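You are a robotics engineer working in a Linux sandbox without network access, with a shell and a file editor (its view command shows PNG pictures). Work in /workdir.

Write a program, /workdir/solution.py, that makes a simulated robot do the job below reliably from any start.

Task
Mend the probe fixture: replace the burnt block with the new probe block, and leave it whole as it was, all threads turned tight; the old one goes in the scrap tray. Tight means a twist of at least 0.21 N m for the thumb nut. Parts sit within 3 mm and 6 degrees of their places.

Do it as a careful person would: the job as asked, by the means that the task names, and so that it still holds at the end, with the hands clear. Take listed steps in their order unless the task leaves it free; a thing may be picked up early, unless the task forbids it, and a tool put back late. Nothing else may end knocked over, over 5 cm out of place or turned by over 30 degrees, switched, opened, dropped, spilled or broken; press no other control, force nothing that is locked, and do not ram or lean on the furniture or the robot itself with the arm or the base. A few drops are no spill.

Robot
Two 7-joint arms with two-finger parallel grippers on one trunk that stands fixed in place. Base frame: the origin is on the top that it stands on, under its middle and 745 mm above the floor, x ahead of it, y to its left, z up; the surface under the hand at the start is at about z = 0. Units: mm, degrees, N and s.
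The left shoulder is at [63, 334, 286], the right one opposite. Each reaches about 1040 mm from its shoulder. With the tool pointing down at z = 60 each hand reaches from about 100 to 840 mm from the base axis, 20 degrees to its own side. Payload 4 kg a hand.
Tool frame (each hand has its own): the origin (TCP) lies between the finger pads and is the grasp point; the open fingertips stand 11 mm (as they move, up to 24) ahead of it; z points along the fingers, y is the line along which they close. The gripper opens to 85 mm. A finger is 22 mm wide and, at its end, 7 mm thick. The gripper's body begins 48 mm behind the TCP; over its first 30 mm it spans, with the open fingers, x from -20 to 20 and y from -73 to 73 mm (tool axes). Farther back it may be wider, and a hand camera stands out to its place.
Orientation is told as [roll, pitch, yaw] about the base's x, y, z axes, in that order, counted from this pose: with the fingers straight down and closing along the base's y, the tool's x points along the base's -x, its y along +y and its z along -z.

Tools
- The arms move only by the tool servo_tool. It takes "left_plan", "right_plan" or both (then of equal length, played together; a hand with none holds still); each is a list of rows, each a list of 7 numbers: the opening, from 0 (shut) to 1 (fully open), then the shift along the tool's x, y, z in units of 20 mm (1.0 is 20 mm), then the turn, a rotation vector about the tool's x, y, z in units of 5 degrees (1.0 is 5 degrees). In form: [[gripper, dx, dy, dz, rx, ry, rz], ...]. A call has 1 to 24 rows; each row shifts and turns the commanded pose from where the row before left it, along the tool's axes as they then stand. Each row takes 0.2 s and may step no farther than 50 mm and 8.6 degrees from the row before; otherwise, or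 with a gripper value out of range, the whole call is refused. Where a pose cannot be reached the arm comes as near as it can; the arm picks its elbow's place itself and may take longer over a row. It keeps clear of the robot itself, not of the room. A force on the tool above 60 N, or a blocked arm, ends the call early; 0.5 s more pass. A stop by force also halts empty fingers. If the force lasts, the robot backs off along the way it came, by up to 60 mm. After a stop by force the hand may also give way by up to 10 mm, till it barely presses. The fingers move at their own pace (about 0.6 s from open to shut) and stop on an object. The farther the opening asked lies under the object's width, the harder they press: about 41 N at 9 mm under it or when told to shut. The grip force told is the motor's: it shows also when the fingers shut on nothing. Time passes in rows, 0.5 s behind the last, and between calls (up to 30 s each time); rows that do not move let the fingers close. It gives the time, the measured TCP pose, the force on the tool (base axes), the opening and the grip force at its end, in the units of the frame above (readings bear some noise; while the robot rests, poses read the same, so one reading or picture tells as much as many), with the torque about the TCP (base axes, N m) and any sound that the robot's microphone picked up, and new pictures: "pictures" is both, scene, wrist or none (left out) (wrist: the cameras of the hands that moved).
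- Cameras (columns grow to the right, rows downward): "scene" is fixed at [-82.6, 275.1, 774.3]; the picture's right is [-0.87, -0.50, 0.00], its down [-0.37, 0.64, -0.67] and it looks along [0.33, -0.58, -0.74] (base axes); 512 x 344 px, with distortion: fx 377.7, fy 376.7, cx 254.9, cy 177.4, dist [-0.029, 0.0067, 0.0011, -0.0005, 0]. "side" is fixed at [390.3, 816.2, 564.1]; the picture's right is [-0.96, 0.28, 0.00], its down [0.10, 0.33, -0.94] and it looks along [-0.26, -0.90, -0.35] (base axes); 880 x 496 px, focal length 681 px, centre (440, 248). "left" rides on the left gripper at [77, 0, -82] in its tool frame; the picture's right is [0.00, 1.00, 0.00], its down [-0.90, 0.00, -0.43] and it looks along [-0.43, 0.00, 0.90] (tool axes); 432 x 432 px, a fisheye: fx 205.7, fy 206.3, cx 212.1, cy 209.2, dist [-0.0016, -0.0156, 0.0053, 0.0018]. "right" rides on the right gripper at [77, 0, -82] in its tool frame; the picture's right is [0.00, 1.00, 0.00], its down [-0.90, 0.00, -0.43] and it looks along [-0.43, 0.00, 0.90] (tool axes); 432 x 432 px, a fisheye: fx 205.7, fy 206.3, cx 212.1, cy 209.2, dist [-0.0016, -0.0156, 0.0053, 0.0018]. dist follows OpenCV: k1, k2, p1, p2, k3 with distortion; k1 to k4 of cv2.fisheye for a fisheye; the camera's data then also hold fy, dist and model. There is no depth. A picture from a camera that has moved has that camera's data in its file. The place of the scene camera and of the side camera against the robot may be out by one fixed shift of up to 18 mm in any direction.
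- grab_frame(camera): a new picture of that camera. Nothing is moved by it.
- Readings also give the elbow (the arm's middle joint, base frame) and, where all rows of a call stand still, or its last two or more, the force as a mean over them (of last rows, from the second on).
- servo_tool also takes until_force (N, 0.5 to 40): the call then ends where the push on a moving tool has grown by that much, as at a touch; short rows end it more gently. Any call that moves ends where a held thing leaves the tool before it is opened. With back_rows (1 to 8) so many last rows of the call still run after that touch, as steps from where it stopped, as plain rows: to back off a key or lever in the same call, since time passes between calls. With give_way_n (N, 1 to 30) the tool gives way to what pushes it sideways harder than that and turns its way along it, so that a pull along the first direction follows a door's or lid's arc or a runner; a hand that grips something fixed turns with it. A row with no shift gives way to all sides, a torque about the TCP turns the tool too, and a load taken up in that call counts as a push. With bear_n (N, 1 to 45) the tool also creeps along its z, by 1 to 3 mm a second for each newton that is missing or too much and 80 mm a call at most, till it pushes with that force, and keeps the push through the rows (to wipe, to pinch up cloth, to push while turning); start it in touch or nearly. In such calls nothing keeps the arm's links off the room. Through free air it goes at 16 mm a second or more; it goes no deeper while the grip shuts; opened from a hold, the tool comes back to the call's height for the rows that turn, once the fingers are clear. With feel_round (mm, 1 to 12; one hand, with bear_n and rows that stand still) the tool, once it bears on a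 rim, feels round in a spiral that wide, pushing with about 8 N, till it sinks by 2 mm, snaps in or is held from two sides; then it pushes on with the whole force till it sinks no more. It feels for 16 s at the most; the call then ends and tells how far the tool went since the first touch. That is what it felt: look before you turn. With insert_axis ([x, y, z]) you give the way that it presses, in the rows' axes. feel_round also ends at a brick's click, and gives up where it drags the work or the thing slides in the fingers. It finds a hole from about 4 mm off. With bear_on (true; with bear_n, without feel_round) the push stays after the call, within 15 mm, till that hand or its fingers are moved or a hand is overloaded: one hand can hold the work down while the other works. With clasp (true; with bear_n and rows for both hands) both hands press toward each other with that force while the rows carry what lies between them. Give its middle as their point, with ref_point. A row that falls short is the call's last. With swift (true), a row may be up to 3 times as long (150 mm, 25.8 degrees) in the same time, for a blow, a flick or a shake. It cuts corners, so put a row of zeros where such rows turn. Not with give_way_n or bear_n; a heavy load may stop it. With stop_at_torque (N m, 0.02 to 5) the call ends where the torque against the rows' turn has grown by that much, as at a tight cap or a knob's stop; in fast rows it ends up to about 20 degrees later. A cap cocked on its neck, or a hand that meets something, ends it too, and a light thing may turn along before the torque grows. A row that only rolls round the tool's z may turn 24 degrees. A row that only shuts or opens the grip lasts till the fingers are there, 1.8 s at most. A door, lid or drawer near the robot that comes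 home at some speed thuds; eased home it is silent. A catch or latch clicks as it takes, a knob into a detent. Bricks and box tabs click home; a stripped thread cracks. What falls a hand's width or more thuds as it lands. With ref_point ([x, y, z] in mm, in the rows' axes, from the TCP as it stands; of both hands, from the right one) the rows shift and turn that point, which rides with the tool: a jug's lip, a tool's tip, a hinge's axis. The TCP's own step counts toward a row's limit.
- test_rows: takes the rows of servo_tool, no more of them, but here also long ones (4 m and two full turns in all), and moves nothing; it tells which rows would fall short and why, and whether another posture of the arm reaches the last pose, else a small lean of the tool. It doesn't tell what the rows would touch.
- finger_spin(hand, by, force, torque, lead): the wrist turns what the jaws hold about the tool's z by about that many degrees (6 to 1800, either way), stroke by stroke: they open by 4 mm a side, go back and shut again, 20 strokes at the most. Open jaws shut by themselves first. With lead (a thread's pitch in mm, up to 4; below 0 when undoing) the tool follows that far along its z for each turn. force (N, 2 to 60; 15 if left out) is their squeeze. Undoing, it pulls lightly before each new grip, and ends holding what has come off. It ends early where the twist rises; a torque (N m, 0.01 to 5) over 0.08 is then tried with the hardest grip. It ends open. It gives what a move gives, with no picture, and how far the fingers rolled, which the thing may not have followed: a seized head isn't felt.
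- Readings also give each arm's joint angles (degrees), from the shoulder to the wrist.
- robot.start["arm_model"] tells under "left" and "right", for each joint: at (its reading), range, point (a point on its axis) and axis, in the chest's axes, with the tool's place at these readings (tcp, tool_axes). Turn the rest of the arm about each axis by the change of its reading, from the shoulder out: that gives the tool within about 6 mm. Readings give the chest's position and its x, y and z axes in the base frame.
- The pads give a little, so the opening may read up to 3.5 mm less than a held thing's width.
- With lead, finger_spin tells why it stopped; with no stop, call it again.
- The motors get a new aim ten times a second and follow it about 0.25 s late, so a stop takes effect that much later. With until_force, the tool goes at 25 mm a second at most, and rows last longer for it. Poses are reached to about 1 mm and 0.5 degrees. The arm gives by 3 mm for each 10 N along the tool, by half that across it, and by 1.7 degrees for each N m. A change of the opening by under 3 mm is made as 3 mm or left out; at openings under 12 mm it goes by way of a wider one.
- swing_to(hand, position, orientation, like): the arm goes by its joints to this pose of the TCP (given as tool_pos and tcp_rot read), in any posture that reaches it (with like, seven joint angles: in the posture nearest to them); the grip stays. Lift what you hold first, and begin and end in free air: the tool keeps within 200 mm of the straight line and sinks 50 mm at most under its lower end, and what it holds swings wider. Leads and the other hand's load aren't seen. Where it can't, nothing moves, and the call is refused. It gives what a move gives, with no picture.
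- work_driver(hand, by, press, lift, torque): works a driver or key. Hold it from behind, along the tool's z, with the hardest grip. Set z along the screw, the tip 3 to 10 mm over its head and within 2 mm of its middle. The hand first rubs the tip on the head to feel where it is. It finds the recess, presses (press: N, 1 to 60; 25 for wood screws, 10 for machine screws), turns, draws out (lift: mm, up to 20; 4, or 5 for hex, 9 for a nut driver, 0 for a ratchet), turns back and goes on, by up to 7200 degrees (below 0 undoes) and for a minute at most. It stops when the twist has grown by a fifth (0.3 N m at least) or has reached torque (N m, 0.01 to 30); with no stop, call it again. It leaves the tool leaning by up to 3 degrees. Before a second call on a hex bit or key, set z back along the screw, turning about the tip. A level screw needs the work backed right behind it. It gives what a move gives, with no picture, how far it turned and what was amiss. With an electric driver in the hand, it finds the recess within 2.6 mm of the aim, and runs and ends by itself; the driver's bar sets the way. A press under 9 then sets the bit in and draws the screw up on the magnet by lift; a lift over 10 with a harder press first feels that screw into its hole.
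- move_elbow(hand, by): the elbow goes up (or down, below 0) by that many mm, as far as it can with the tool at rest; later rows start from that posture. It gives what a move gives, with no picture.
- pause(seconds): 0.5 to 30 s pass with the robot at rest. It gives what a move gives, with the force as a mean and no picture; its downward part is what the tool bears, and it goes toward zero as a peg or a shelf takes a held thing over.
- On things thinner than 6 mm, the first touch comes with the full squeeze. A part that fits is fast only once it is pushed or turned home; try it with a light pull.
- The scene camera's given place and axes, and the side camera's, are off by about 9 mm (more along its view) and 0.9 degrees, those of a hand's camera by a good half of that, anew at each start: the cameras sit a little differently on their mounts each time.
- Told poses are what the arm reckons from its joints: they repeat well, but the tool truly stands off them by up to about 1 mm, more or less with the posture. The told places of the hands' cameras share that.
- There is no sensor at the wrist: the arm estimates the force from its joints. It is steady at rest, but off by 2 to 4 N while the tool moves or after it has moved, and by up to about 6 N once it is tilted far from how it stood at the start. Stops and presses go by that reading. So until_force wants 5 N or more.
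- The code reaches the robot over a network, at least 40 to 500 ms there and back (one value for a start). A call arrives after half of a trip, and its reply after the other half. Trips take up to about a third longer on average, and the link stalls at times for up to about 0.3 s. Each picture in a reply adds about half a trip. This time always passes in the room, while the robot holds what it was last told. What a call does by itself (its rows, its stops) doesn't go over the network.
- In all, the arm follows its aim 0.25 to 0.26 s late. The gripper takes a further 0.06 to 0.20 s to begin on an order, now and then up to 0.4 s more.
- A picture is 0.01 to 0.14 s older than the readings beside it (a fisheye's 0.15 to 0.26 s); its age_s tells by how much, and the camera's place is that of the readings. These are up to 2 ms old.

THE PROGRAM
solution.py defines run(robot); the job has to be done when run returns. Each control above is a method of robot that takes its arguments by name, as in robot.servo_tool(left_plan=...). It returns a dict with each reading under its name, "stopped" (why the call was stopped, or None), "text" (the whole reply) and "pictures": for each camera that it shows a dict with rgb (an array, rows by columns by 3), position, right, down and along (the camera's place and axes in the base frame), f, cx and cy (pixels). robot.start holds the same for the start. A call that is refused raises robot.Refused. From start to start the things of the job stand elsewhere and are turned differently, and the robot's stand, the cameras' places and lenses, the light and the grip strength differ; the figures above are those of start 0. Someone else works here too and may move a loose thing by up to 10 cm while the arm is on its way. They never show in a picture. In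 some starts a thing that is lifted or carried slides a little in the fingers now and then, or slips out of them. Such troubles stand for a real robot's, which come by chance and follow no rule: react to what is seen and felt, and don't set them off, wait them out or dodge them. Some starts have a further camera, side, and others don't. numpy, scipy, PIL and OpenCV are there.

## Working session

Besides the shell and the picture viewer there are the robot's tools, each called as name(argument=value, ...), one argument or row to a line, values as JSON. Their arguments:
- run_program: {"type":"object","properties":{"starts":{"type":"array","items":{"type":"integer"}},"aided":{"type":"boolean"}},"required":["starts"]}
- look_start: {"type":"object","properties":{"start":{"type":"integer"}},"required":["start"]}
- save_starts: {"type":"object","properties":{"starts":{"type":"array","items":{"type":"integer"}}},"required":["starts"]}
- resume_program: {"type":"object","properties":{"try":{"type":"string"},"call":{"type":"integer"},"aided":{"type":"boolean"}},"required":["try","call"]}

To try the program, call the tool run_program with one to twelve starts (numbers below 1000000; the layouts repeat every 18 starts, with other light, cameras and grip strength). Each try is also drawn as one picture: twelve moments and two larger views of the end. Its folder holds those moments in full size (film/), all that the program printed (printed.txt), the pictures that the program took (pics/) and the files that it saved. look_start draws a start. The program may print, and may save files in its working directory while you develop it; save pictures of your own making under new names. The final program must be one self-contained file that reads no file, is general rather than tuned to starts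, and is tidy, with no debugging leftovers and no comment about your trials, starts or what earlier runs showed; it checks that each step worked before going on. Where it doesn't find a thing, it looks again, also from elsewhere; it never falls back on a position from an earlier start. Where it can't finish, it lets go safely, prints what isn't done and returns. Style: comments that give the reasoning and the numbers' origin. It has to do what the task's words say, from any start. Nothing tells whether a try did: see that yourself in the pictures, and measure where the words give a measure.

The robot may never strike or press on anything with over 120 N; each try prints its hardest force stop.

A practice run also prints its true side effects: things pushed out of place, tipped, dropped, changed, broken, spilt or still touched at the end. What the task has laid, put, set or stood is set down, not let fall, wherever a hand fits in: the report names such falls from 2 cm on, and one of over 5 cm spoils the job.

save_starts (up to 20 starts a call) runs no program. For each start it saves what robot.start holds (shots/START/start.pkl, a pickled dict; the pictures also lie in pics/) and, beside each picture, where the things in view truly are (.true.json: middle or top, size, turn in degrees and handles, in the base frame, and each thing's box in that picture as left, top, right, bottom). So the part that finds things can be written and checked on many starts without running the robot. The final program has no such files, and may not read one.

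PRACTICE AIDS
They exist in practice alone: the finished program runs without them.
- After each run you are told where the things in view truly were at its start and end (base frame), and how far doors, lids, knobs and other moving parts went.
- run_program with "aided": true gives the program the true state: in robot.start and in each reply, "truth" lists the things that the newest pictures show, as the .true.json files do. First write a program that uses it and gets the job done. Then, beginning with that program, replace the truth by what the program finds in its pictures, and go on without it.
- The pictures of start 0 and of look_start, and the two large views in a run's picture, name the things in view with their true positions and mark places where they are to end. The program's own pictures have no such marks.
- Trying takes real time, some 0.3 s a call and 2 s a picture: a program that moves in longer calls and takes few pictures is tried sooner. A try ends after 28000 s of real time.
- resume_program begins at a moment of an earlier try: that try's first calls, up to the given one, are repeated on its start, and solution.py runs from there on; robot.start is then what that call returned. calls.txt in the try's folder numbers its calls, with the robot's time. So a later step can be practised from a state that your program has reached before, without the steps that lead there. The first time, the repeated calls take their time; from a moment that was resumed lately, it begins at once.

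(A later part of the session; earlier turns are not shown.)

```bash
cd /workdir; sed -n 900,1400p solution.py
```

```text
        self.play(self.rows(along) or self.still(4), bear_n=8, **options)
        self.aim = self.pose
        self.feel_to(self.aim.moved(-3 * UP), 5)  # after a stop at a touch the commanded pose is known again

    def grip(self, opening):
        self.opening = float(np.clip(opening, 0, FULL_OPENING))
        self.play(self.still(2))

    def roll(self, angle, rise=0.0, step=23.5):
        """Rows that turn a downward tool anticlockwise as seen from above, and raise it."""
        count = max(1, int(np.ceil(abs(angle) / step)))
        return [[self.opening / FULL_OPENING, 0, 0, -rise / count / 20, 0, 0, -angle / count / 5]] * count

    def look(self):
        return View(self.link("grab_frame", camera=self.name)["pictures"][self.name], self)

    def soar(self):
        """Raises the hand straight up till it is well over the leaflet's ridge. False if it can't reach so high."""
        out = norm(self.wrist(self.aim)[:2])
        top = np.sqrt(max(720 ** 2 - out ** 2, 0)) + self.shoulder[2] - WRIST
        self.follow([self.aim.at_height(max(self.aim.p[2], min(top, 350)))])
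        return self.aim.p[2] > 330

    def park(self):
        """Leans the upper arm back by 18 degrees and holds the hand high and to the side.

        That lets the other hand work right next to this arm's base. The forearm swings out as
        far as keeps the hand, 100 in radius, 70 from the wall.
        """
        swing = np.degrees(np.arcsin(np.clip((self.wall - 170) / FOREARM, 0, 0.65)))
        elbow = self.shoulder + turn([0, -18, 0]) @ (UPPER_ARM * UP)
        wrist = elbow + turn([0, 0, self.side * swing]) @ turn([0, -20, 0]) @ [FOREARM, 0, 0]
        reply = self.link("swing_to", hand=self.name, position=(wrist - WRIST * UP).tolist(),
                          orientation=[0.0, 0.0, float(wrap(self.side * swing + 180))],
                          like=[0.0, -18.0, float(swing), 88.0, 0.0, 110.0, 0.0])
        self.aim, self.parked = self.pose, True
        if reply["stopped"]:
            raise Trouble(reply["stopped"])


class Roadmap:
    """Ways from one pose to another through a coarse grid of poses. Low and short ones come first."""

    def __init__(self, arm, room, heights, load, start, goal):
        self.arm, self.room, self.heights, self.load = arm, room, heights, load
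        ends, low = (start, goal), min(start.p[2], goal.p[2])
        nodes = [end.moved(rise * UP) for rise in (0, 20, 45, 80, 130, 200) for end in ends]
        columns = len(nodes)
        ys, twists = [end.p[1] for end in ends], [arm.twist(end) for end in ends]
        grid = itertools.product(range(110, 351, 60), np.arange(min(ys) - 140, max(ys) + 141, 70))
        for place in [*np.linspace(start.p[:2], goal.p[:2], 5), *grid]:
            for end, twist in zip(ends * 2, [*twists, np.mean(twists) - 45, np.mean(twists) + 45]):
                pose = Pose([*place, low], end.R).spun(bearing(place - arm.shoulder[:2]) + twist - end.yaw)
                lowest = low + max(10 - room.clearance(heights, load, pose), 0)
                # 135 clears the fixture with a part in the hand, and 345 the leaflet.
                nodes += [pose.at_height(z) for z in sorted({lowest, max(lowest, 135), max(lowest, 345)})]
        self.berth = min(4, arm.berth(start), arm.berth(goal)) - 1
        usable = self.reachable(Pose.stack(nodes))
        self.nodes = [node for i, node in enumerate(nodes) if usable[i] or i < columns]
        nodes = Pose.stack(self.nodes)
        length, headings = norm(nodes.p[:, None] - nodes.p), arm.heading(nodes)
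        height = (nodes.p[:, None, 2] + nodes.p[:, 2]) / 2 - low
        self.cost = 40 + length * (1 + height / 300) + 0.7 * np.abs(headings[:, None] - headings)
        if len(load) > 1:  # a part is best carried low and over bare mat, where a fall does least harm
            risk = np.clip(1 - room.depth(heights[1] == 0) / (norm(load[1][:, :2]).max() + 20), 0, 1)
            under = [room.read(risk, share * nodes.p[:, None] + (1 - share) * nodes.p)
                     for share in (0.1, 0.3, 0.5, 0.7, 0.9)]
            self.cost += length * (height / 40 + 3 * np.mean(under, 0))
        length[:columns, :columns] = 0
        self.cost[length > 300] = np.inf
        self.to_goal = csgraph.dijkstra(self.cost, indices=1)
        self.clear = {(0, i) for i in range(2, columns, 2)}  # straight up is clear from wherever the hand is

    def reachable(self, poses):
        return self.arm.in_range(poses) & (self.arm.berth(poses) > self.berth)

    def passable(self, i, j):
        keys = [self.nodes[i], *self.arm.arc(self.nodes[i], self.nodes[j])]
        for a, b in zip(keys, keys[1:]):
            count = int(max(np.divide(a.gap(b), (10, 6)))) + 1
            way = a.toward(b, np.arange(1, count + 1) / count)
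            if not self.reachable(way).all() or self.room.clearance(self.heights, self.load, way).min() < 5:
                return False
        return True

    def search(self):
        """The legs of a way as pairs of nodes, or None. It is A*, checking a leg only when it is needed."""
        spent, came_from = {0: 0.0}, {}
        for _ in range(1500):
            done = list(spent)
            total = np.array(list(spent.values()))[:, None] + self.cost[done] + 1.3 * self.to_goal
            total[:, done] = np.inf
            row, j = np.unravel_index(np.argmin(total), total.shape)
            i = done[row]
            if total[row, j] == np.inf:
                break
            if (i, j) in self.clear or self.passable(i, j):
                self.clear.add((i, j))
                spent[j], came_from[j] = spent[i] + self.cost[i, j], i
            else:
                self.cost[i, j] = np.inf
            if 1 in spent:
                legs = [(came_from[1], 1)]
                while legs[0][0] != 0:
                    legs.insert(0, (came_from[legs[0][0]], legs[0][0]))
                return legs
        return None

    def way(self, before=(), then=()):
        """Keys of a way that the robot confirms, also with the keys before it and those after it; or None."""
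        for _ in range(8):
            legs = self.search()
            if legs is None:
                break
            arcs = [self.arm.arc(self.nodes[i], self.nodes[j]) for i, j in legs]
            # The arm lags and would cut a corner, so it rests there for a row.
            keys, owners = zip(*[(key, leg) for leg, arc in zip(legs, arcs) for key in [*arc, arc[-1]]][:-1])
            short = self.arm.obstacle([*before, *keys, *then])
            if short is None:
                return list(keys)
            if not 0 <= short - len(before) < len(keys):
                break
            i, j = owners[short - len(before)]
            self.cost[i if j == 1 else slice(None), j] = np.inf
        return None


# ---------------------------------------------------------------------------------------------
# What is on the bench, how to get a hand somewhere, and how to find things.

ALOFT = 20.0  # a part is lifted at least so far: that clears a nut which someone has moved into the way


class Bench:
    def __init__(self, robot):
        self.link = Link(robot)
        self.arms = [Arm(self.link, "left"), Arm(self.link, "right")]
        self.room = Room([arm.shoulder for arm in self.arms])
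        self.fixture = self.active = None
        self.base_views = []  # pictures of the fixture that serve to calibrate the cameras
        self.nuts = [Thing("thumb nut", NUT, "fixture") for _ in range(2)]
        self.nuts[0].stud, self.nuts[1].stud = -STUD_X, STUD_X
        self.plate = Thing("guide plate", PLATE, "fixture")
        self.burnt = Thing("burnt block", BLOCK, "tray")
        self.fresh = Thing("probe block", BLOCK, "fixture")
        self.tray = Thing("scrap tray", TRAY)
        self.things = [*self.nuts, self.plate, self.burnt, self.fresh, self.tray]

    def seat(self, thing):
        return self.fixture @ Pose([thing.stud, 0, SEAT[thing.shape]])

    def bodies(self, but=None):
        """Shape and pose of all that is known to stand on the bench."""
        bodies = [(thing.shape, thing.pose) for thing in self.things
                  if thing is not but and thing.place not in (None, "hand")]
        if self.fixture:
            bodies += [(BASE, self.fixture), (PEDESTAL, self.fixture)]
            bodies += [(STUD, self.fixture @ Pose([x, 0, 0])) for x in (-STUD_X, STUD_X)]
        return bodies

    def heights(self, but=None):
        return self.room.heights(self.bodies(but))

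    @property
    def held(self):
        return next((thing for thing in self.things if thing.place == "hand"), None)

    def load(self, arm):
        if self.held and arm is self.active:
            return load_of(self.held.shape, self.held.grip)
        return [hand_points(round(arm.opening))]

    # -- Getting about

    def above(self, pose, load, heights, least=ALOFT):
        """The pose raised till the load is 10 above the height maps."""
        return pose.moved(max(least, 10 - self.room.clearance(heights, load, pose)) * UP)

    def hover(self, arm, pose, least=ALOFT):
        """The same for an arm with what it holds now."""
        return self.above(pose, self.load(arm), self.heights(), least)

    def route(self, arm, goal, then=()):
        """Keys of a way to a pose from which the arm can go on through the others, or None."""
        arm.raise_elbow()
        return Roadmap(arm, self.room, self.heights(), self.load(arm), arm.aim, goal).way(then=then)

    def lookout(self, arm):
        """A pose higher than anything on the bench, as near before the arm's own shoulder as its elbow has room."""
        poses = [hand_down(290, arm.side * y, 370, 0) for y in range(300, -1, -50)]
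        return next((pose for pose in poses if arm.elbow_room(pose) > 5), poses[-1])

    def retire(self, arm):
        """Takes the hand up to where it is clear of everything."""
        if keys := self.route(arm, self.lookout(arm)):
            arm.follow(keys)
        elif not arm.soar():
            raise Trouble(f"the {arm.name} arm finds no way back")

    def use(self, arm):
        """Only one arm works at a time; the other is parked."""
        for other in self.arms:
            if other is not arm and not other.parked:
                self.retire(other)
                other.park()
        self.active = arm

    def move_fixture(self, pose):
        """Corrects the fixture's pose, and with it that of the parts on it."""
        for thing in self.things:
            if thing.place in ("fixture", "stud"):
                thing.pose = pose @ self.fixture.inverse() @ thing.pose
        self.fixture = pose

    # -- Looking

    def take_in(self, views):
        for view in views:
            self.room.take_in(view, self.bodies())
        for arm in self.arms:
            arm.wall = arm.side * (self.room.walls[arm.side > 0] - arm.shoulder[1])

    def look(self, arm):
        view = arm.look()
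        if self.held:
            view.clear &= ~view.cover((view.tool @ self.held.grip.inverse())(self.held.shape.hull), 4)
        return view

    def watch(self, arm, point, distance, count=1, slant=0):
        """Pictures of a point from about this distance and slant, each from another side that the hand gets to."""
        offsets = range(-210, 211, 70)
        poses = [hand_down(point[0] + x, point[1] + y, z, yaw) for x in offsets for y in offsets
                 for z in distance - np.array([130, 85, 40]) for yaw in range(0, 360, 30)]
        stack = Pose.stack(poses)
        x, y, z = (np.einsum("nij,ni->nj", stack.R, point - stack.p) - CAMERA).T
        # The camera sees well from 35 degrees toward the fingers to 20 away from them.
        cost = (((np.degrees(np.arctan2(x, z)) + 10) / 25) ** 2 + (np.degrees(np.arctan2(y, z)) / 35) ** 2
                + (np.maximum(slant - np.degrees(np.arctan2(np.hypot(x, y), z)), 0) / 8) ** 2
                + ((norm(np.c_[x, y, z]) - distance) / 70) ** 2 + arm.strain(stack))
        heights, load, views = self.heights(), self.load(arm), []
        for _ in range(count + 4):
            order = np.argsort(cost + np.abs(arm.twist(stack) - arm.twist(arm.aim)) / 400)
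            best = next((i for i in order[cost[order] < 7] if self.room.clearance(heights, load, poses[i]) > 12), None)
            if best is None or len(views) == count:
                break
            keys = self.route(arm, poses[best])
            alike = np.exp(-(wrap(stack.yaw - poses[best].yaw) / 50) ** 2)
            cost += 5 * alike * (1 if keys else norm(stack.p - poses[best].p) < 100)
            if keys:
                with contextlib.suppress(Trouble):  # a picture from short of the place serves as well
                    arm.follow(keys)
                views.append(self.look(arm))
        return views

    def calibrate(self, arm):
        """Measures the arm's camera against the fixture, once."""
        if not arm.calibrated:
            known = any(other.calibrated for other in self.arms)
            self.base_views += self.watch(arm, self.fixture.p, 230, 3 if known else 4)
            views = [view for view in self.base_views if view.arm is arm]
            fixture, agree = calibrate(views, self.fixture, 0.1 if known else 30) if views else (None, 0)
            if len(views) < 3 - known or agree < 0.55:
                raise Trouble("the fixture can't be measured well enough")
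            self.move_fixture(fixture)
            arm.calibrated = True

    def spot(self, thing, view, centre, radius):
        """How sure the picture shows the thing on the mat near a centre, and its pose; None if it doesn't."""
        guesses = match(view, thing.shape, 0, centre, radius, view.covers(self.bodies(but=thing)), count=3)
        fits = [(score, *measure(view, thing.shape, guess)) for score, guess in guesses if score > 0.3]
        return max([(score + agree, pose) for score, pose, agree in fits if agree > 0.45], key=first, default=None)

    def note(self, thing, pose, place):
        """Records a pose, turned as near to the one before as the thing's symmetry allows."""
        if thing.pose is not None and thing.shape not in ON_EDGE:
            turned = wrap(thing.pose.yaw - pose.yaw)
            pose = pose @ flat(0, 0, 0, turned if thing.shape.disc else turned - wrap(turned, 180))
        thing.pose, thing.place = pose, place

    def find(self, thing, views):
        """Looks all over the mat in these pictures. True if the thing is in one of them."""
        sights = [self.spot(thing, view, view.camera.p, min(1.6 * view.camera.p[2], 600)) for view in views]
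        if any(sights):
            self.note(thing, max(filter(None, sights), key=first)[1], "mat")
        return any(sights)

    def mat_at(self, thing, view):
        """For those points of the thing that the picture should show, whether it shows mat instead."""
        pixels = view.project(thing.pose(thing.shape.inner))
        seen = view.sample(~view.covers(self.bodies(but=thing)), pixels) > 0.9
        return view.sample(view.classes["green"] & ~view.classes["yellow"], pixels[seen]) > 0.5

    def review(self, view):
        """Keeps track of things that someone has moved, which is by 100 mm at most."""
        for thing in self.things:
            if thing.place == "mat" and norm(thing.pose.p - view.camera.p) < 450:
                mat = self.mat_at(thing, view)
                if len(mat) > 0.4 * len(thing.shape.inner) and mat.mean() > 0.15:
                    sight = self.spot(thing, view, thing.pose.p, 140)
                    if sight and norm(sight[1].p - thing.pose.p) > 4:
                        self.note(thing, sight[1], "mat")
        self.take_in([view])

    def remeasure(self, thing, view):
        """Measures a loose thing from close by. False if it isn't where and as it was."""
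        shape, before, astray = thing.shape, thing.pose, thing.place == "astray"
        pose, agree = fit_pose([view], shape, before, [2, 2, 1, 1, 1, 2]) if astray else measure(view, shape, before)
        if shape.disc and not astray:
            flipped = NUT_OVER if shape is NUT else NUT
            other = measure(view, flipped, before)
            if other[1] > max(agree + 0.2, 0.75):
                thing.shape, (pose, agree) = flipped, other
        if agree > 0.6:
            self.note(thing, pose, thing.place)
        elif shape is NUT_RIM or astray and self.mat_at(thing, view).sum() < len(shape.inner) / 2:
            return True  # edges don't show on a nut's rim or against a pale part, so the grip has to tell
        elif not astray and (sight := self.spot(thing, view, before.p, 140)):
            self.note(thing, sight[1], "mat")
        else:
            thing.place = None
            return False
        distance, angle = before.gap(thing.pose)
        return distance < 14 and angle < 8 and thing.shape is shape

    def remeasure_fixture(self, view):
        """The arm errs by up to 1 mm with its posture, so the base is measured anew from each."""
        pose, agree = measure(view, BASE, self.fixture, (3, 2))
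        if agree > 0.5 and norm(pose.p - self.fixture.p) < 4:
            self.move_fixture(pose)

    # -- Finding a part that has fallen

    def evidence(self, thing, view):
        """1 where a picture has the thing's colour, less for glare and -1 for the rest; 0 where that tells nothing."""
        others, colour = self.bodies(but=thing), thing.shape.colour
        own = view.classes[colour] if thing in self.nuts else ndimage.binary_fill_holes(view.classes[colour])
        alike = view.covers([body for body in others if body[0].colour == colour], 4)
        if thing is self.plate:  # the leaflet and the arms are as white as it is
            alike |= own & ~self.room.read(self.room.in_sight(view.camera.p), view.ground())
        evidence = np.where(own, 1, np.float32(-1))
        if thing in self.nuts:  # glare may bleach a nut's top, but leaves some yellow within 12 pixels
            evidence[view.bleached & ~own & (ndimage.distance_transform_edt(~own | alike) < 12)] = 0.7
            # On a pale part that can't be told, and such a part may also hide some of the nut.
            evidence[view.bleached & ~own & view.covers([body for body in others if body[0] in SEAT], 4)] = -0.3
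        return evidence * ~alike

    def strangers(self, thing, view):
        """Middles of the patches of about the thing's colour and size that are neither print nor a known thing."""
        cells, in_sight, middles = self.room.cells + 15 * UP, self.room.in_sight(view.camera.p), []
        evidence = view.sample(self.evidence(thing, view), view.project(cells))
        share = self.room.CELL ** 2 / np.prod(thing.shape.size[:2])  # of the thing's top that a cell makes up
        for patches in (evidence > 0.8, evidence > 0):  # without and with glare
            labels, count = ndimage.label(ndimage.binary_dilation(patches))
            shown = patches & in_sight
            whole, seen = (share * np.bincount(labels[part], minlength=count + 1) for part in (patches, shown))
            middles += [cells[shown & (labels == i)].mean(0) for i in np.flatnonzero((seen > 0.2) & (whole < 4))]
        return middles

    def examine_nut(self, nut, views, centre):
        """How a nut lies near a centre, or None. Its outline gives its axis; its edges tell which way up it is."""
        near = [(shape, pose) for shape, pose in self.bodies(but=nut) if shape.outside(pose.inverse()(centre)) < 60]
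        pose, filled, own, around = locate(views, [self.evidence(nut, view) for view in views], NUT_OVER, centre, near)
        head = pose @ Pose(NUT_OVER.height / 2 * UP, turn([180 * (pose.tilt > 90), 0, 0]))
        fits = []
        for shape, R in itertools.product((NUT, NUT_OVER), (np.eye(3), head.R)):
            guess = Pose(head.p, R) @ Pose((NUT_OVER.height / 2 - shape.height) * UP)
            fits.append((*fit_pose(views, shape, guess, [4, 4, 4, 8, 8, 0])[::-1], shape))
        agree, fitted, shape = max(fits, key=first)
        if agree > 0.75 and fitted.tilt < 50 and filled > 0.3:
            nut.shape = shape
            return fitted
        if filled < 0.2 or own < 0.37 or around > 0.11:
            return None  # it is something white, or a corner of something larger
        if head.tilt > 60:
            nut.shape = NUT_RIM
            return flat(*head.p[:2], max(head.p[2] - NUT_RIM.height / 2, 0), bearing(pose.R[:, 2]))
        nut.shape = NUT  # on a pale part its edges don't show; which way up it is will be seen on the mat
        return head @ Pose((NUT_OVER.height / 2 - NUT.height) * UP)

    def examine_box(self, thing, views, centre):
        """How a block or the plate lies near a centre, or None. Its outline gives its pose but for which face is up."""
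        shape = thing.upright
        pose, filled, own, around = locate(views, [self.evidence(thing, view) for view in views], shape, centre)
        if filled < 0.2 or own < 0.6 or around > 0.3:
            return None
        faces = [pose, pose.nudged([0, 0, shape.height, 180, 0, 0])]
        pose = max(faces, key=lambda face: roughness(views, face) if shape is BLOCK else -face.tilt)
        if pose.tilt > 157:  # on its pins a block stands level, or tips by 45 degrees onto an edge
            thing.shape = BLOCK_OVER
            return pose.nudged([0, 0, shape.reach, 180, 0, 0])
        if abs(pose.R[2, 1]) > 0.65 or pose.tilt > 90:
            thing.shape = ON_SIDE[shape]
            pose = pose.nudged([0, 0, 0, 0, 0, 180 * (pose.R[2, 1] > 0)])
            return pose.nudged([0, shape.half[1], shape.height / 2, 90, 0, 0])
        fitted, agree = fit_pose(views, shape, pose, [4, 4, 4, 6, 3, 3])
        pose = fitted if agree > 0.45 else pose
        burnt = shape is BLOCK and np.mean([is_burnt(view, pose) for view in views]) > 0.5
        return pose if burnt == (thing is self.burnt) else None

    def examine(self, thing, views, centre):
        """Works out from several sides how the thing lies near a centre. False if it isn't there."""
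        pose = (self.examine_nut if thing in self.nuts else self.examine_box)(thing, views, centre)
        if pose is None:
            return False
        hull = pose(thing.shape.hull)
        afloat = min(hull[:, 2].min(), headroom(hull, self.bodies(but=thing), 8)) > 15
        if afloat or self.room.read(self.room.snug, hull.mean(0)) > 60:  # that is print on the leaflet or a carton
            return False
        self.note(thing, pose, "astray")
        if self.in_tray(thing.shape, pose):
            thing.place = "tray" if thing.home == "tray" else "astray"
        elif pose.tilt < (10 if thing.shape.disc else 3) and thing.shape not in ON_EDGE:
            off_seat, angle = self.seat(thing).gap(pose)
            if pose.p[2] < 4:
                self.note(thing, flat(*pose.p[:2], 0, pose.yaw), "mat")
            elif not thing.shape.disc and off_seat < 3.5 and abs(wrap(angle, 180)) < 3:
                self.note(thing, self.seat(thing), "fixture")
        return True

    def in_tray(self, shape, pose):
        return pose.p[2] < TRAY.height / 2 and TRAY.outside(self.tray.pose.inverse()(pose(shape.hull))).max() < 0

    def search(self, thing):
        """Looks for a lost thing from above, first where it was and then all along the bench."""
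        thing.place, examined = None, list(thing.decoys)
        thing.shape = thing.upright
        last = (thing.pose or self.fixture).p * [1, 1, 0]
        posts = [np.array([x, y, 0]) for x in (120, 300) for y in self.fixture.p[1] + np.arange(-450, 451, 180)]
        posts = [(last, 300)] + [(post, 380) for post in sorted([last, *posts], key=lambda post: norm(post - last))]
        for arm in [self.active] + [arm for arm in self.arms if arm is not self.active and not self.held]:
            self.use(arm)
            self.calibrate(arm)
            for view in itertools.chain.from_iterable(self.watch(arm, *post) for post in posts):
                if thing is self.tray or thing.pose is None:  # it can't have fallen
                    if self.find(thing, [view]):
                        return
                    continue
                self.review(view)
                for centre in sorted(self.strangers(thing, view), key=lambda centre: norm(centre - last)):
                    if all(norm(centre - other) > 30 for other in examined):
                        views = self.watch(arm, centre, 240, 3, slant=28)
                        examined += [centre] * (len(views) == 3)
                        if views and self.examine(thing, views + [view] * (len(views) < 3), centre):
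                            return
        raise Trouble(f"the {thing.name} is nowhere to be seen")

    def find_fixture(self, views):
        sights = []
        for view in views:
            score, guess = match(view, BASE, 0, view.camera.p, 600)[0]
            pose, agree = measure(view, BASE, guess)
            if score > 0.4 and agree > 0.5:
                sights.append((score + agree, pose, view))
        if sights:
            self.fixture = max(sights, key=first)[1]
        return [view for _, _, view in sights]

    def survey(self):
        """Finds the fixture, the new block and the tray, maps the bench and calibrates the cameras."""
        views = [View(self.link.readings["pictures"][arm.name], arm) for arm in self.arms
                 if arm.name in self.link.readings["pictures"]]
        for arm in self.arms:
            arm.soar()  # a hand may start lower than the leaflet's ridge
            arm.follow(arm.arc(arm.aim, self.lookout(arm)))
            views.append(arm.look())
        self.find_fixture(views[-2:])
        for arm, y in itertools.product(self.arms, (100, 450)):
            if self.fixture is None:
                arm.follow(arm.arc(arm.aim, hand_down(290, arm.side * y, 370, 0)))
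                views.append(arm.look())
                self.find_fixture(views[-1:])
                arm.follow(arm.arc(arm.aim, self.lookout(arm)))
        if self.fixture is None:
            raise Trouble("the fixture is nowhere to be seen")
        self.take_in(views)

        # An arm next to the fixture can't fold far enough to stand on it; the other one begins.
        arm = min(self.arms, key=lambda arm: max(arm.stretch(self.seat(nut).p) for nut in self.nuts))
        self.use(arm)
        views = views[-2:] + self.watch(arm, self.fixture.p, 400)
        self.base_views = self.find_fixture(views)
        for thing in (*self.nuts, self.plate, self.burnt):
            thing.pose, thing.place = self.seat(thing), "fixture"
        for thing in (self.fresh, self.tray):
            self.find(thing, views)
        self.take_in(views)
        self.calibrate(arm)
        for thing in (self.fresh, self.tray):
            if not self.find(thing, views + self.base_views[-4:]):
                self.search(thing)
        self.take_in(self.base_views)


# ---------------------------------------------------------------------------------------------
# The job.

TIP_GAP = 2.2    # the fingertips stay this far above a part's underside; the arm is true to 1 mm
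NUT_GAP = 4.5    # at a nut they stay higher, as the probe pins stand 4 out of the plate
SPARE = 22.0     # the fingers open so much wider than a part, or half that where room is short
TOUCH = 9.0      # N; the force reading is off by up to 4
SNUG, TIGHT = 0.35, 0.42  # N m; the torque reading is seldom off by 0.2, so 0.21 is then reached
```

```bash
cd /workdir; sed -n 1400,1750p solution.py
```

```text
SNUG, TIGHT = 0.35, 0.42  # N m; the torque reading is seldom off by 0.2, so 0.21 is then reached
NEAR = 20.0      # the last so many mm to a grip run square to the part's top, however it leans
CARRYING = 24    # mm a row; at 120 mm/s a part that slips out doesn't go far
PATIENCE = 2400  # s, about three times what all the moves add up to; a trouble after that ends the job
FLIP = -44, 40   # leans that just keep the hand off the mat; a nut tips onto its rim from 67 degrees on
LEAD = NUT_PITCH / 360


def pinch(shape, lean, gap=TIP_GAP):
    """The tool's pose, in a shape's frame, that holds it by its middle. A finger is 22 wide."""
    tip = fingertip(shape.size[1] - shape.disc)  # a nut is 1 mm less across its flats
    sin, cos = np.sin(np.radians(lean)), np.cos(np.radians(lean))
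    return hand_down(0.7 * tip * sin, 0, max(gap, TIP_GAP + 11 * abs(sin)) + tip * cos, 0, lean)


class Job(Bench):

    # -- Planning

    def grips(self, thing, upright=False):
        """(cost, tool pose in the thing's frame). Leaning and gripping off the middle extend the reach."""
        shape = thing.shape
        # A block on its side is taken above its pins, which reach up to 26.
        gap = {NUT: NUT_GAP, NUT_RIM: 8, BLOCK_SIDE: 29, BLOCK_OVER: 16, PLATE_SIDE: 30}.get(shape, TIP_GAP)
        spins, leans, shifts = list(shape.symmetry), (0,), (0,)
        if shape not in NUTS:
            leans = (0, 10, -10, 20, -20) + (() if shape in ON_EDGE else (30, -30, -40))
            shifts = (0, 15, -15, 30, -30, 45, -45)
        elif not upright:
            leans = (0, 20, -20, 38, -40)
            if thing.place == "astray":  # beside the plate the fingers must close along its rim, and keep off it
                spins += [self.fixture.yaw - thing.pose.yaw + quarter for quarter in range(0, 360, 90)]
                shifts = (0, 6, -6, 11, -11)
        # A part that lies astray may need a shallower grip, to clear what it lies on.
        lifts = (0, 2.5, 5) if thing.place == "astray" and gap < 20 else (0,)
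        for spin, lean, shift, lift in itertools.product(spins, leans, shifts, lifts):
            grip = flat(0, 0, lift, spin) @ pinch(shape, lean, gap).moved([shift, 0, 0])
            yield abs(lean) / 12 + abs(shift) / 12 + lift / 2 + (spin not in shape.symmetry), grip

    def targets(self, thing):
        """(cost, pose) of the ways in which a thing may be let go in its home."""
        if thing.home == "tray":  # a block has 19 to spare at each end and 34 at each side
            return [(abs(x) / 20 + abs(y) / 20, self.tray.pose @ flat(x, y, TRAY_FLOOR, spin))
                    for x in (0, 10, -10) for y in (0, 12, -12) for spin in (0, 180)]
        # The plate goes back the way round that it was, if that can be done.
        home = self.seat(thing).moved(NUT_TRAVEL * LEAD * UP * (thing.shape is NUT))
        return [(4.0 * bool(spin and thing is self.plate), home.spun(spin)) for spin in thing.shape.symmetry]

    def fits(self, points, heights, bodies):
        """Whether the points are all above a height map and these bodies, none of which is 120 high."""
        z = points[:, 2]
        return (z >= self.room.read(heights, points)).all() and headroom(points[z < 120], bodies) >= 0

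    def opening(self, thing, tool):
        """How wide the fingers may open around the thing in this pose; 0 if the hand has no room there."""
        width, bodies = thing.shape.size[1], self.bodies(but=thing)
        tool = tool.moved(2 * UP * (thing.place == "hand"))  # a measured grip may be out by that much
        for spare, heights in ((SPARE, self.room.fixed), (SPARE / 2, self.room.fixed), (SPARE / 3, self.room.snug)):
            if self.fits(tool(np.vstack([hand_points(width), hand_points(width + spare)])), heights, bodies):
                return width + spare
        return 0

    def effort(self, arm, thing, tool):
        """The arm's strain in a pose and a cost for a tight spot; infinite if the hand can't stand there."""
        strain = arm.strain(tool)
        opening = strain < np.inf and self.opening(thing, tool)
        return strain + (thing.shape.size[1] + SPARE - opening) / 5 if opening else np.inf

    def ways_home(self, arm, thing, pose, limit):
        """The cheapest (cost, grip) by which an arm takes a thing from a pose straight home."""
        (costs, targets), ways = zip(*self.targets(thing)), []
        for cost, grip in self.grips(thing, upright=True):
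            if (strain := arm.strain(pose @ grip)) < np.inf:
                strains = arm.strain(Pose.stack([target @ grip for target in targets])) + costs
                ways += [(cost + strain + strains[i], cost + costs[i], grip, targets[i])
                         for i in np.argsort(strains)[:4] if strains[i] < np.inf]
        at_source, found = functools.cache(lambda grip: self.effort(arm, thing, pose @ grip)), {}
        for _, cost, grip, target in sorted(ways, key=first):
            if len(found) < limit and grip not in found and at_source(grip) < np.inf:
                if (effort := self.effort(arm, thing, target @ grip)) < np.inf:
                    found[grip] = cost + at_source(grip) + effort
        return [(cost, grip) for grip, cost in found.items()]

    def spots(self, thing, arms, count=12):
        """(cost, pose) of the best bare places within reach of these arms: near the fixture, with room around."""
        leeway = self.room.leeway(self.bodies(but=thing))
        middles = self.room.cells[::4, ::4].reshape(-1, 3)
        outward = middles - self.fixture.p
        cost = norm(outward) / 150 + np.maximum(130 - self.room.read(self.room.openness, middles), 0) / 40
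        for arm in arms:
            cost += np.where(arm.stretch(middles) < 1, 2 * arm.stretch(middles) ** 4, np.inf)
        if thing in self.nuts:  # one that slips rolls on the way it was carried, so that shall not be to the edge
            way = middles - self.seat(thing).p
            cost += norm(way) / 150 + np.maximum(-way[:, 0], 0) / 40
        for other in self.things:  # one shall not lie on the other's way to the fixture
            if other is not thing and other.place == "mat" and not (other.shape.disc and thing.shape.disc):
                way = other.pose.p - self.fixture.p
                apart = np.minimum(np.abs(wrap(bearing(outward) - bearing(way))), 90)
                cost += np.maximum(110 - np.minimum(norm(outward), norm(way)) * np.sin(np.radians(apart)), 0) / 110
        for stop in thing.stops:
            cost += 4 * (norm(middles - stop) < 70)
        middles, cost = middles[cost < np.inf], cost[cost < np.inf]
        half, options = thing.upright.half, []
        for yaw in [0] if thing.shape.disc else range(0, 180, 15):
            axis = flat(0, 0, 0, yaw)(np.linspace(-1, 1, 7)[:, None] * [half[0] - half[1], 0, 0])
            room = self.room.read(leeway, middles[:, None] + axis).min(1) - half[1]
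            total = np.where(room > 12, cost + np.maximum(45 - room, 0) / 10, np.inf)
            for _ in range(count if thing.shape.disc else 3):
                if len(total) and total.min() < np.inf:
                    best = np.argmin(total)
                    options.append((total[best], flat(*middles[best], yaw)))
                    total[norm(middles - middles[best]) < 40] = np.inf
        return sorted(options, key=first)[:count]

    def stations(self, arm, thing):
        """(cost, pose) of places where this arm may set a thing down for an arm to take it home from."""
        options = []
        if thing.shape in (NUT_OVER, NUT_RIM):  # it is only carried to where it can be turned over
            spots = self.roomy_spots(arm, thing, FLIP[0]) if thing.shape is NUT_OVER else self.spots(thing, [arm])
            if not spots:  # or to where the other arm can take it
                thing.unfit.add(arm)
                spots = self.spots(thing, self.arms)
            return [(cost, spot.spun(spin)) for cost, spot, *_ in spots for spin in thing.shape.symmetry]
        if thing.shape in ON_EDGE:
            # A block tips off its side or its pins from 23 degrees on, so it is let go leaning by 35.
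            leaning = Pose([0, thing.shape.height / 3, 0], turn([35, 0, 0])) @ Pose([0, thing.shape.half[1], 0])
            return [(cost, spot.spun(spin) @ leaning)
                    for cost, spot in self.spots(thing, [arm], 20) for spin in (0, 180)]
        for taker in self.arms:
            for cost, spot in self.spots(thing, {arm, taker}):
                for onward, _ in self.ways_home(taker, thing, spot, 1):
                    total = cost + onward + self.change(taker, arm) + 4 * (taker in thing.unfit)
                    options += [(total, spot.spun(spin)) for spin in thing.shape.symmetry]
        return options

    def leanings(self, arm, place, lean, heights):
        """(cost, keys) of the ways for the hand to lean so far over a nut in this place on the mat.

        The keys are an upright hover, a leaning one and the pose at the nut.
        """
        ways, load = [], [hand_points(40)]
        heights = heights[1:]  # a leaning hand stands far out, so the robot's own body counts too
        lows = [flat(*place, yaw) @ pinch(NUT_OVER, lean) for yaw in range(0, 360, 15)]
        for low, strain in zip(lows, arm.strain(Pose.stack(lows))):
            if strain < 5 and self.room.clearance(heights, load, low) > 0:
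                keys = [self.above(hand_down(*low.p[:2], 60, low.yaw), load, heights), low.moved(30 * UP), low]
                sweep = Pose.stack(between(keys[0], keys[:2], 10, 8))
                if arm.strain(sweep).max() < 5 and self.room.clearance(heights, load, sweep).min() > 3:
                    ways.append((strain + arm.strain(keys[0]), keys))
        return ways

    def roomy_spots(self, arm, nut, lean):
        """(cost, pose, leanings) of the best few places where the hand can lean so far, best with many ways to."""
        heights, found = self.heights(but=nut), []
        for cost, spot in self.spots(nut, [arm], 150):
            if len(found) < 8 and (ways := self.leanings(arm, spot.p, lean, heights)):
                found.append((cost + min(ways, key=first)[0] + 4 / len(ways), spot, ways))
        return found

    def change(self, arm, before):
        """The cost of changing arms."""
        return 0 if arm is before else 1 if arm.calibrated else 1.5

    def carry(self, arm, thing, grip, options, before=()):
        """The best of these (cost, pose) options that the arm can carry the thing to, with the way to a hover over it.

        The way begins where the arm is, or at the end of the keys before it.
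        """
        start, load, heights = (before or [arm.aim])[-1], load_of(thing.shape, grip), self.heights(but=thing)
        costs = [cost + self.effort(arm, thing, pose @ grip) + abs(arm.twist(pose @ grip) - arm.twist(start)) / 300
                 for cost, pose in options]
        for index in [i for i in np.argsort(costs) if costs[i] < np.inf][:3 if before else 8]:
            pose = options[index][1]
            # Only from above its rim does the camera see all of the tray.
            least = TRAY.height + 8 if self.in_tray(thing.shape, pose) else ALOFT
            hover = self.above(pose @ grip, load, heights, least)
            if keys := Roadmap(arm, self.room, heights, load, start, hover).way(before, [pose @ grip]):
                return index, keys
        return None, None

    # -- Picking up

    def approach(self, thing, goal):
        """Chooses arm and grip, if possible one that serves the whole way, and hovers over the thing.

        Gives the grip, or None if no hand can take the thing anywhere.
        """
        choices, screwed = [], thing.place in ("fixture", "stud")
        for arm in self.arms:
            extra = self.change(arm, self.active) + 4 * (arm in thing.unfit)
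            if goal != "mat" and thing.shape is thing.upright:
                choices += [(cost + extra, arm, grip, True) for cost, grip in self.ways_home(arm, thing, thing.pose, 8)]
            # Setting the thing down on the way is dear, but better than a poor grip.
            efforts = sorted(((cost + self.effort(arm, thing, thing.pose @ grip), grip)
                              for cost, grip in self.grips(thing, upright=screwed)), key=first)
            detour = (3 if thing.home == "fixture" else 6) + 3 * len(thing.stops) + extra
            choices += [(cost + detour, arm, grip, False) for cost, grip in efforts[:8] if cost < np.inf]
        stations = functools.cache(lambda arm: self.stations(arm, thing))

        def rank(choice):  # a grip that has failed isn't the first to be tried again
            return choice[0] + 4 * sum(max(tool.gap(thing.pose @ choice[2])) < 12 for tool in thing.tried)

        for _, arm, grip, direct in sorted(choices, key=rank):
            self.use(arm)
            self.calibrate(arm)
            tool = thing.pose @ grip
            arm.opening = self.opening(thing, tool)
            near = thing.pose @ grip.moved(NEAR * UP)
            hover = self.hover(arm, near, 0 if thing.shape in ON_EDGE else thing.shape.reach / 2)
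            if keys := self.route(arm, hover, then=[near, tool]):
                lifted = self.above(tool, load_of(thing.shape, grip), self.heights(but=thing))
                options = self.targets(thing) if direct else stations(arm)
                if self.carry(arm, thing, grip, options, [*keys, near, tool, lifted])[1]:
                    thing.direct = direct
                    thing.tried.append(tool)
                    arm.follow(keys)
                    return grip
        return None

    def shoves(self, thing):
        """(cost, whether it is a push, the fingertips' place, their way) of moves that may get a thing to lie better.

        A part on edge is pushed 5 under its top, so that it tips onto its underside; the fingers start
        at least 5 away. A flat one is drawn along by its top, which the pads hold better than the mat does.
        """
        shape, pose = thing.shape, thing.pose
        tips = {NUT_RIM: (0, 180), BLOCK_SIDE: (270,), BLOCK_OVER: (90, 270), PLATE_SIDE: (90, 270)}.get(shape, ())
        places = (0,) if thing in self.nuts else (-50, 50)  # clear of a block's pins
        for x, yaw in itertools.product(places, range(0, 360, 45)):
            own, way = (turn([0, 0, angle])[:, 0] for angle in (yaw, yaw + pose.yaw))
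            if yaw in tips:  # a nut that is tipped away from its collar lands upside down
                edge = pose([x, 0, shape.height] - own * shape.size / 2)
                yield -10 * (yaw != 180), True, edge - 19 * way - 5 * UP, (30 if shape is NUT_RIM else 45) * way
            if shape is not NUT_RIM:
                yield from ((length / 70, False, pose([x, 0, shape.height]), length * way) for length in (30, 70))

    def shove(self, thing):
        """Moves a thing with the shut fingers, toward open mat if it can. False if no hand has room for that."""
        bodies, hull, options = self.bodies(but=thing), thing.pose(thing.shape.hull), []
        in_reach = np.min([arm.stretch(self.room.cells) for arm in self.arms], 0) < 0.9
        to_open = self.room.depth(~in_reach | (self.room.leeway(bodies) < 55))
        for cost, push, place, way in self.shoves(thing):
            blocked = headroom(np.vstack([hull + way / 2, hull + way]), bodies, -1) < -4
            deeper = self.room.read(self.room.snug, hull + way).max() > self.room.read(self.room.snug, hull).max()
            cost += self.room.read(to_open, hull.mean(0) + way) / 10 + 5 * blocked + 10 * deeper
            for side, lean in itertools.product(range(0, 360, 90), (0, 25, -25)):
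                # Leaning fingers touch with an edge, 11 from their middle.
                start = hand_down(*place, bearing(way) + side, lean) @ Pose([-11 * np.sign(lean), 0, -fingertip(0)])
                end = start.moved(way)
                strains = [arm.strain(start) + arm.strain(end) + self.change(arm, self.active) for arm in self.arms]
                if min(strains) == np.inf or push and lean and side % 180 == 0:
                    continue
                swept = np.vstack([pose(hand_points(0)) for pose in between(start, [start, end], 8, 1)])
                if self.fits(swept, self.room.snug, bodies):
                    options += [(cost + abs(lean) / 25 + strain, arm, push, start, end)
                                for strain, arm in zip(strains, self.arms) if strain < np.inf]
        for _, arm, push, start, end in sorted(options, key=first)[:16]:
            self.use(arm)
            self.calibrate(arm)
            arm.opening = 0
            if keys := self.route(arm, self.hover(arm, start), then=[start, end]):
                break
        else:
            return False
        arm.follow(keys)
        thing.place = None
        if push and not arm.feel_to(start, TOUCH):
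            arm.feel_to(end, TOUCH)
            arm.feel_to(arm.aim.toward(start, 0.2), TOUCH)
        elif not push and arm.feel_to(start.moved(-6 * UP), 6):
            arm.press(between(arm.aim, [arm.aim.moved(end.p - start.p)], 5, 5))
        self.rise(arm)
        return True

    def first_way(self, ways, opening):
        """Of these (cost, arm, keys), the cheapest that the robot confirms, with the way to its first key; or None."""
        for _, arm, keys in sorted(ways, key=first)[:16]:
            self.use(arm)
            self.calibrate(arm)
            arm.opening = opening
            if way := self.route(arm, keys[0], then=keys[1:]):
                return arm, keys, way
        return None

    def stand_up(self, nut):
        """Stands a nut that lies upside down on its rim, to be pushed over. False if no hand has room to begin.

        The hand grips it leaning one way, and lets it go leaning the other.
        """
        heights, before = self.heights(but=nut), nut.pose.p
        ways = [(cost + self.change(arm, self.active) + 4 * (arm in nut.unfit), arm, keys)
                for arm in self.arms for cost, keys in self.leanings(arm, before, FLIP[0], heights)]
        if not (found := self.first_way(ways, NUT.size[1] + SPARE / 2)):
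            return False
        arm, keys, way = found
        arm.follow(way)
        if not self.remeasure(nut, self.look(arm)):
            return True
        upright, hover, low = (key.moved(nut.pose.p - before) for key in keys)
        arm.follow([hover])
        if not arm.feel_to(low, TOUCH):
            arm.grip(NUT.size[1] - 12)
        nut.grip, nut.place, nut.direct = nut.pose.inverse() @ arm.pose, "hand" if self.holds(arm, nut) else None, False
        arm.follow([hover, hover, upright])
        ways = [(cost + strain + norm(spot.p - before) / 150, arm, keys)
                for cost, spot, leanings in self.roomy_spots(arm, nut, FLIP[1]) for strain, keys in leanings]
        if nut.place and (found := self.first_way(ways, arm.opening)):
            _, (upright, hover, low), way = found
            arm.follow([*way, upright, hover], CARRYING)
            arm.feel_to(low.moved(-6 * UP), TOUCH)
            arm.grip(NUT.size[1] + SPARE / 2)
            nut.pose, nut.place = arm.pose @ nut.grip.inverse(), None
            arm.follow([hover, hover, upright])
        elif nut.place:  # it is set down as it is, for the other arm to try
            nut.unfit.add(arm)
        return True

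    def holds(self, arm, thing):
        """Whether the opening fits the thing. The pads give, so it reads up to 3.5 under the width.

        On its side, a block's pins may add 14. A nut on its rim may be held by its faces, 19 less.
        """
        under, over = 5.5 + 19 * (thing.shape is NUT_RIM), 3 + 14 * (thing.shape is BLOCK_SIDE)
        return -under < arm.width - thing.shape.size[1] < over

    def clasp(self, arm, thing):
        """Shuts the fingers, which stand around a loose thing."""
        if thing.place == "mat":
            view = self.look(arm)
            pose, agree = measure(view, thing.shape, thing.pose)
            hidden = len(self.mat_at(thing, view)) < len(thing.shape.inner) / 2
            if norm(pose.p - thing.pose.p) > 5 if agree > 0.35 else not hidden:
                raise Trouble(f"the {thing.name} is no longer between the fingers")
        fallen_nut = thing.place == "astray" and thing in self.nuts
        arm.grip(0 if fallen_nut else thing.shape.size[1] - 12)  # 9 under the width gives the hardest squeeze
        if fallen_nut and not self.holds(arm, thing):  # however it is held, it can be taken to the open mat
            thing.shape, thing.direct = NUT_RIM, False

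    def pick(self, thing, goal):
        """Grips a thing and lifts it, or moves it so that this can be done next."""
        if thing.shape is NUT_RIM and thing.pose.p[2] < BASE.height / 2 and self.shove(thing):
            return
        if thing.shape is NUT_OVER and thing.place == "mat" and self.stand_up(thing):
            return
        on_fixture = thing.place in ("fixture", "stud")
        grip = self.approach(thing, goal) if on_fixture or len(thing.tried) < 4 else None
        if grip is None:
            thing.tried = []
            if on_fixture or not self.shove(thing):
                if thing.place == "astray":
                    thing.place = None
```

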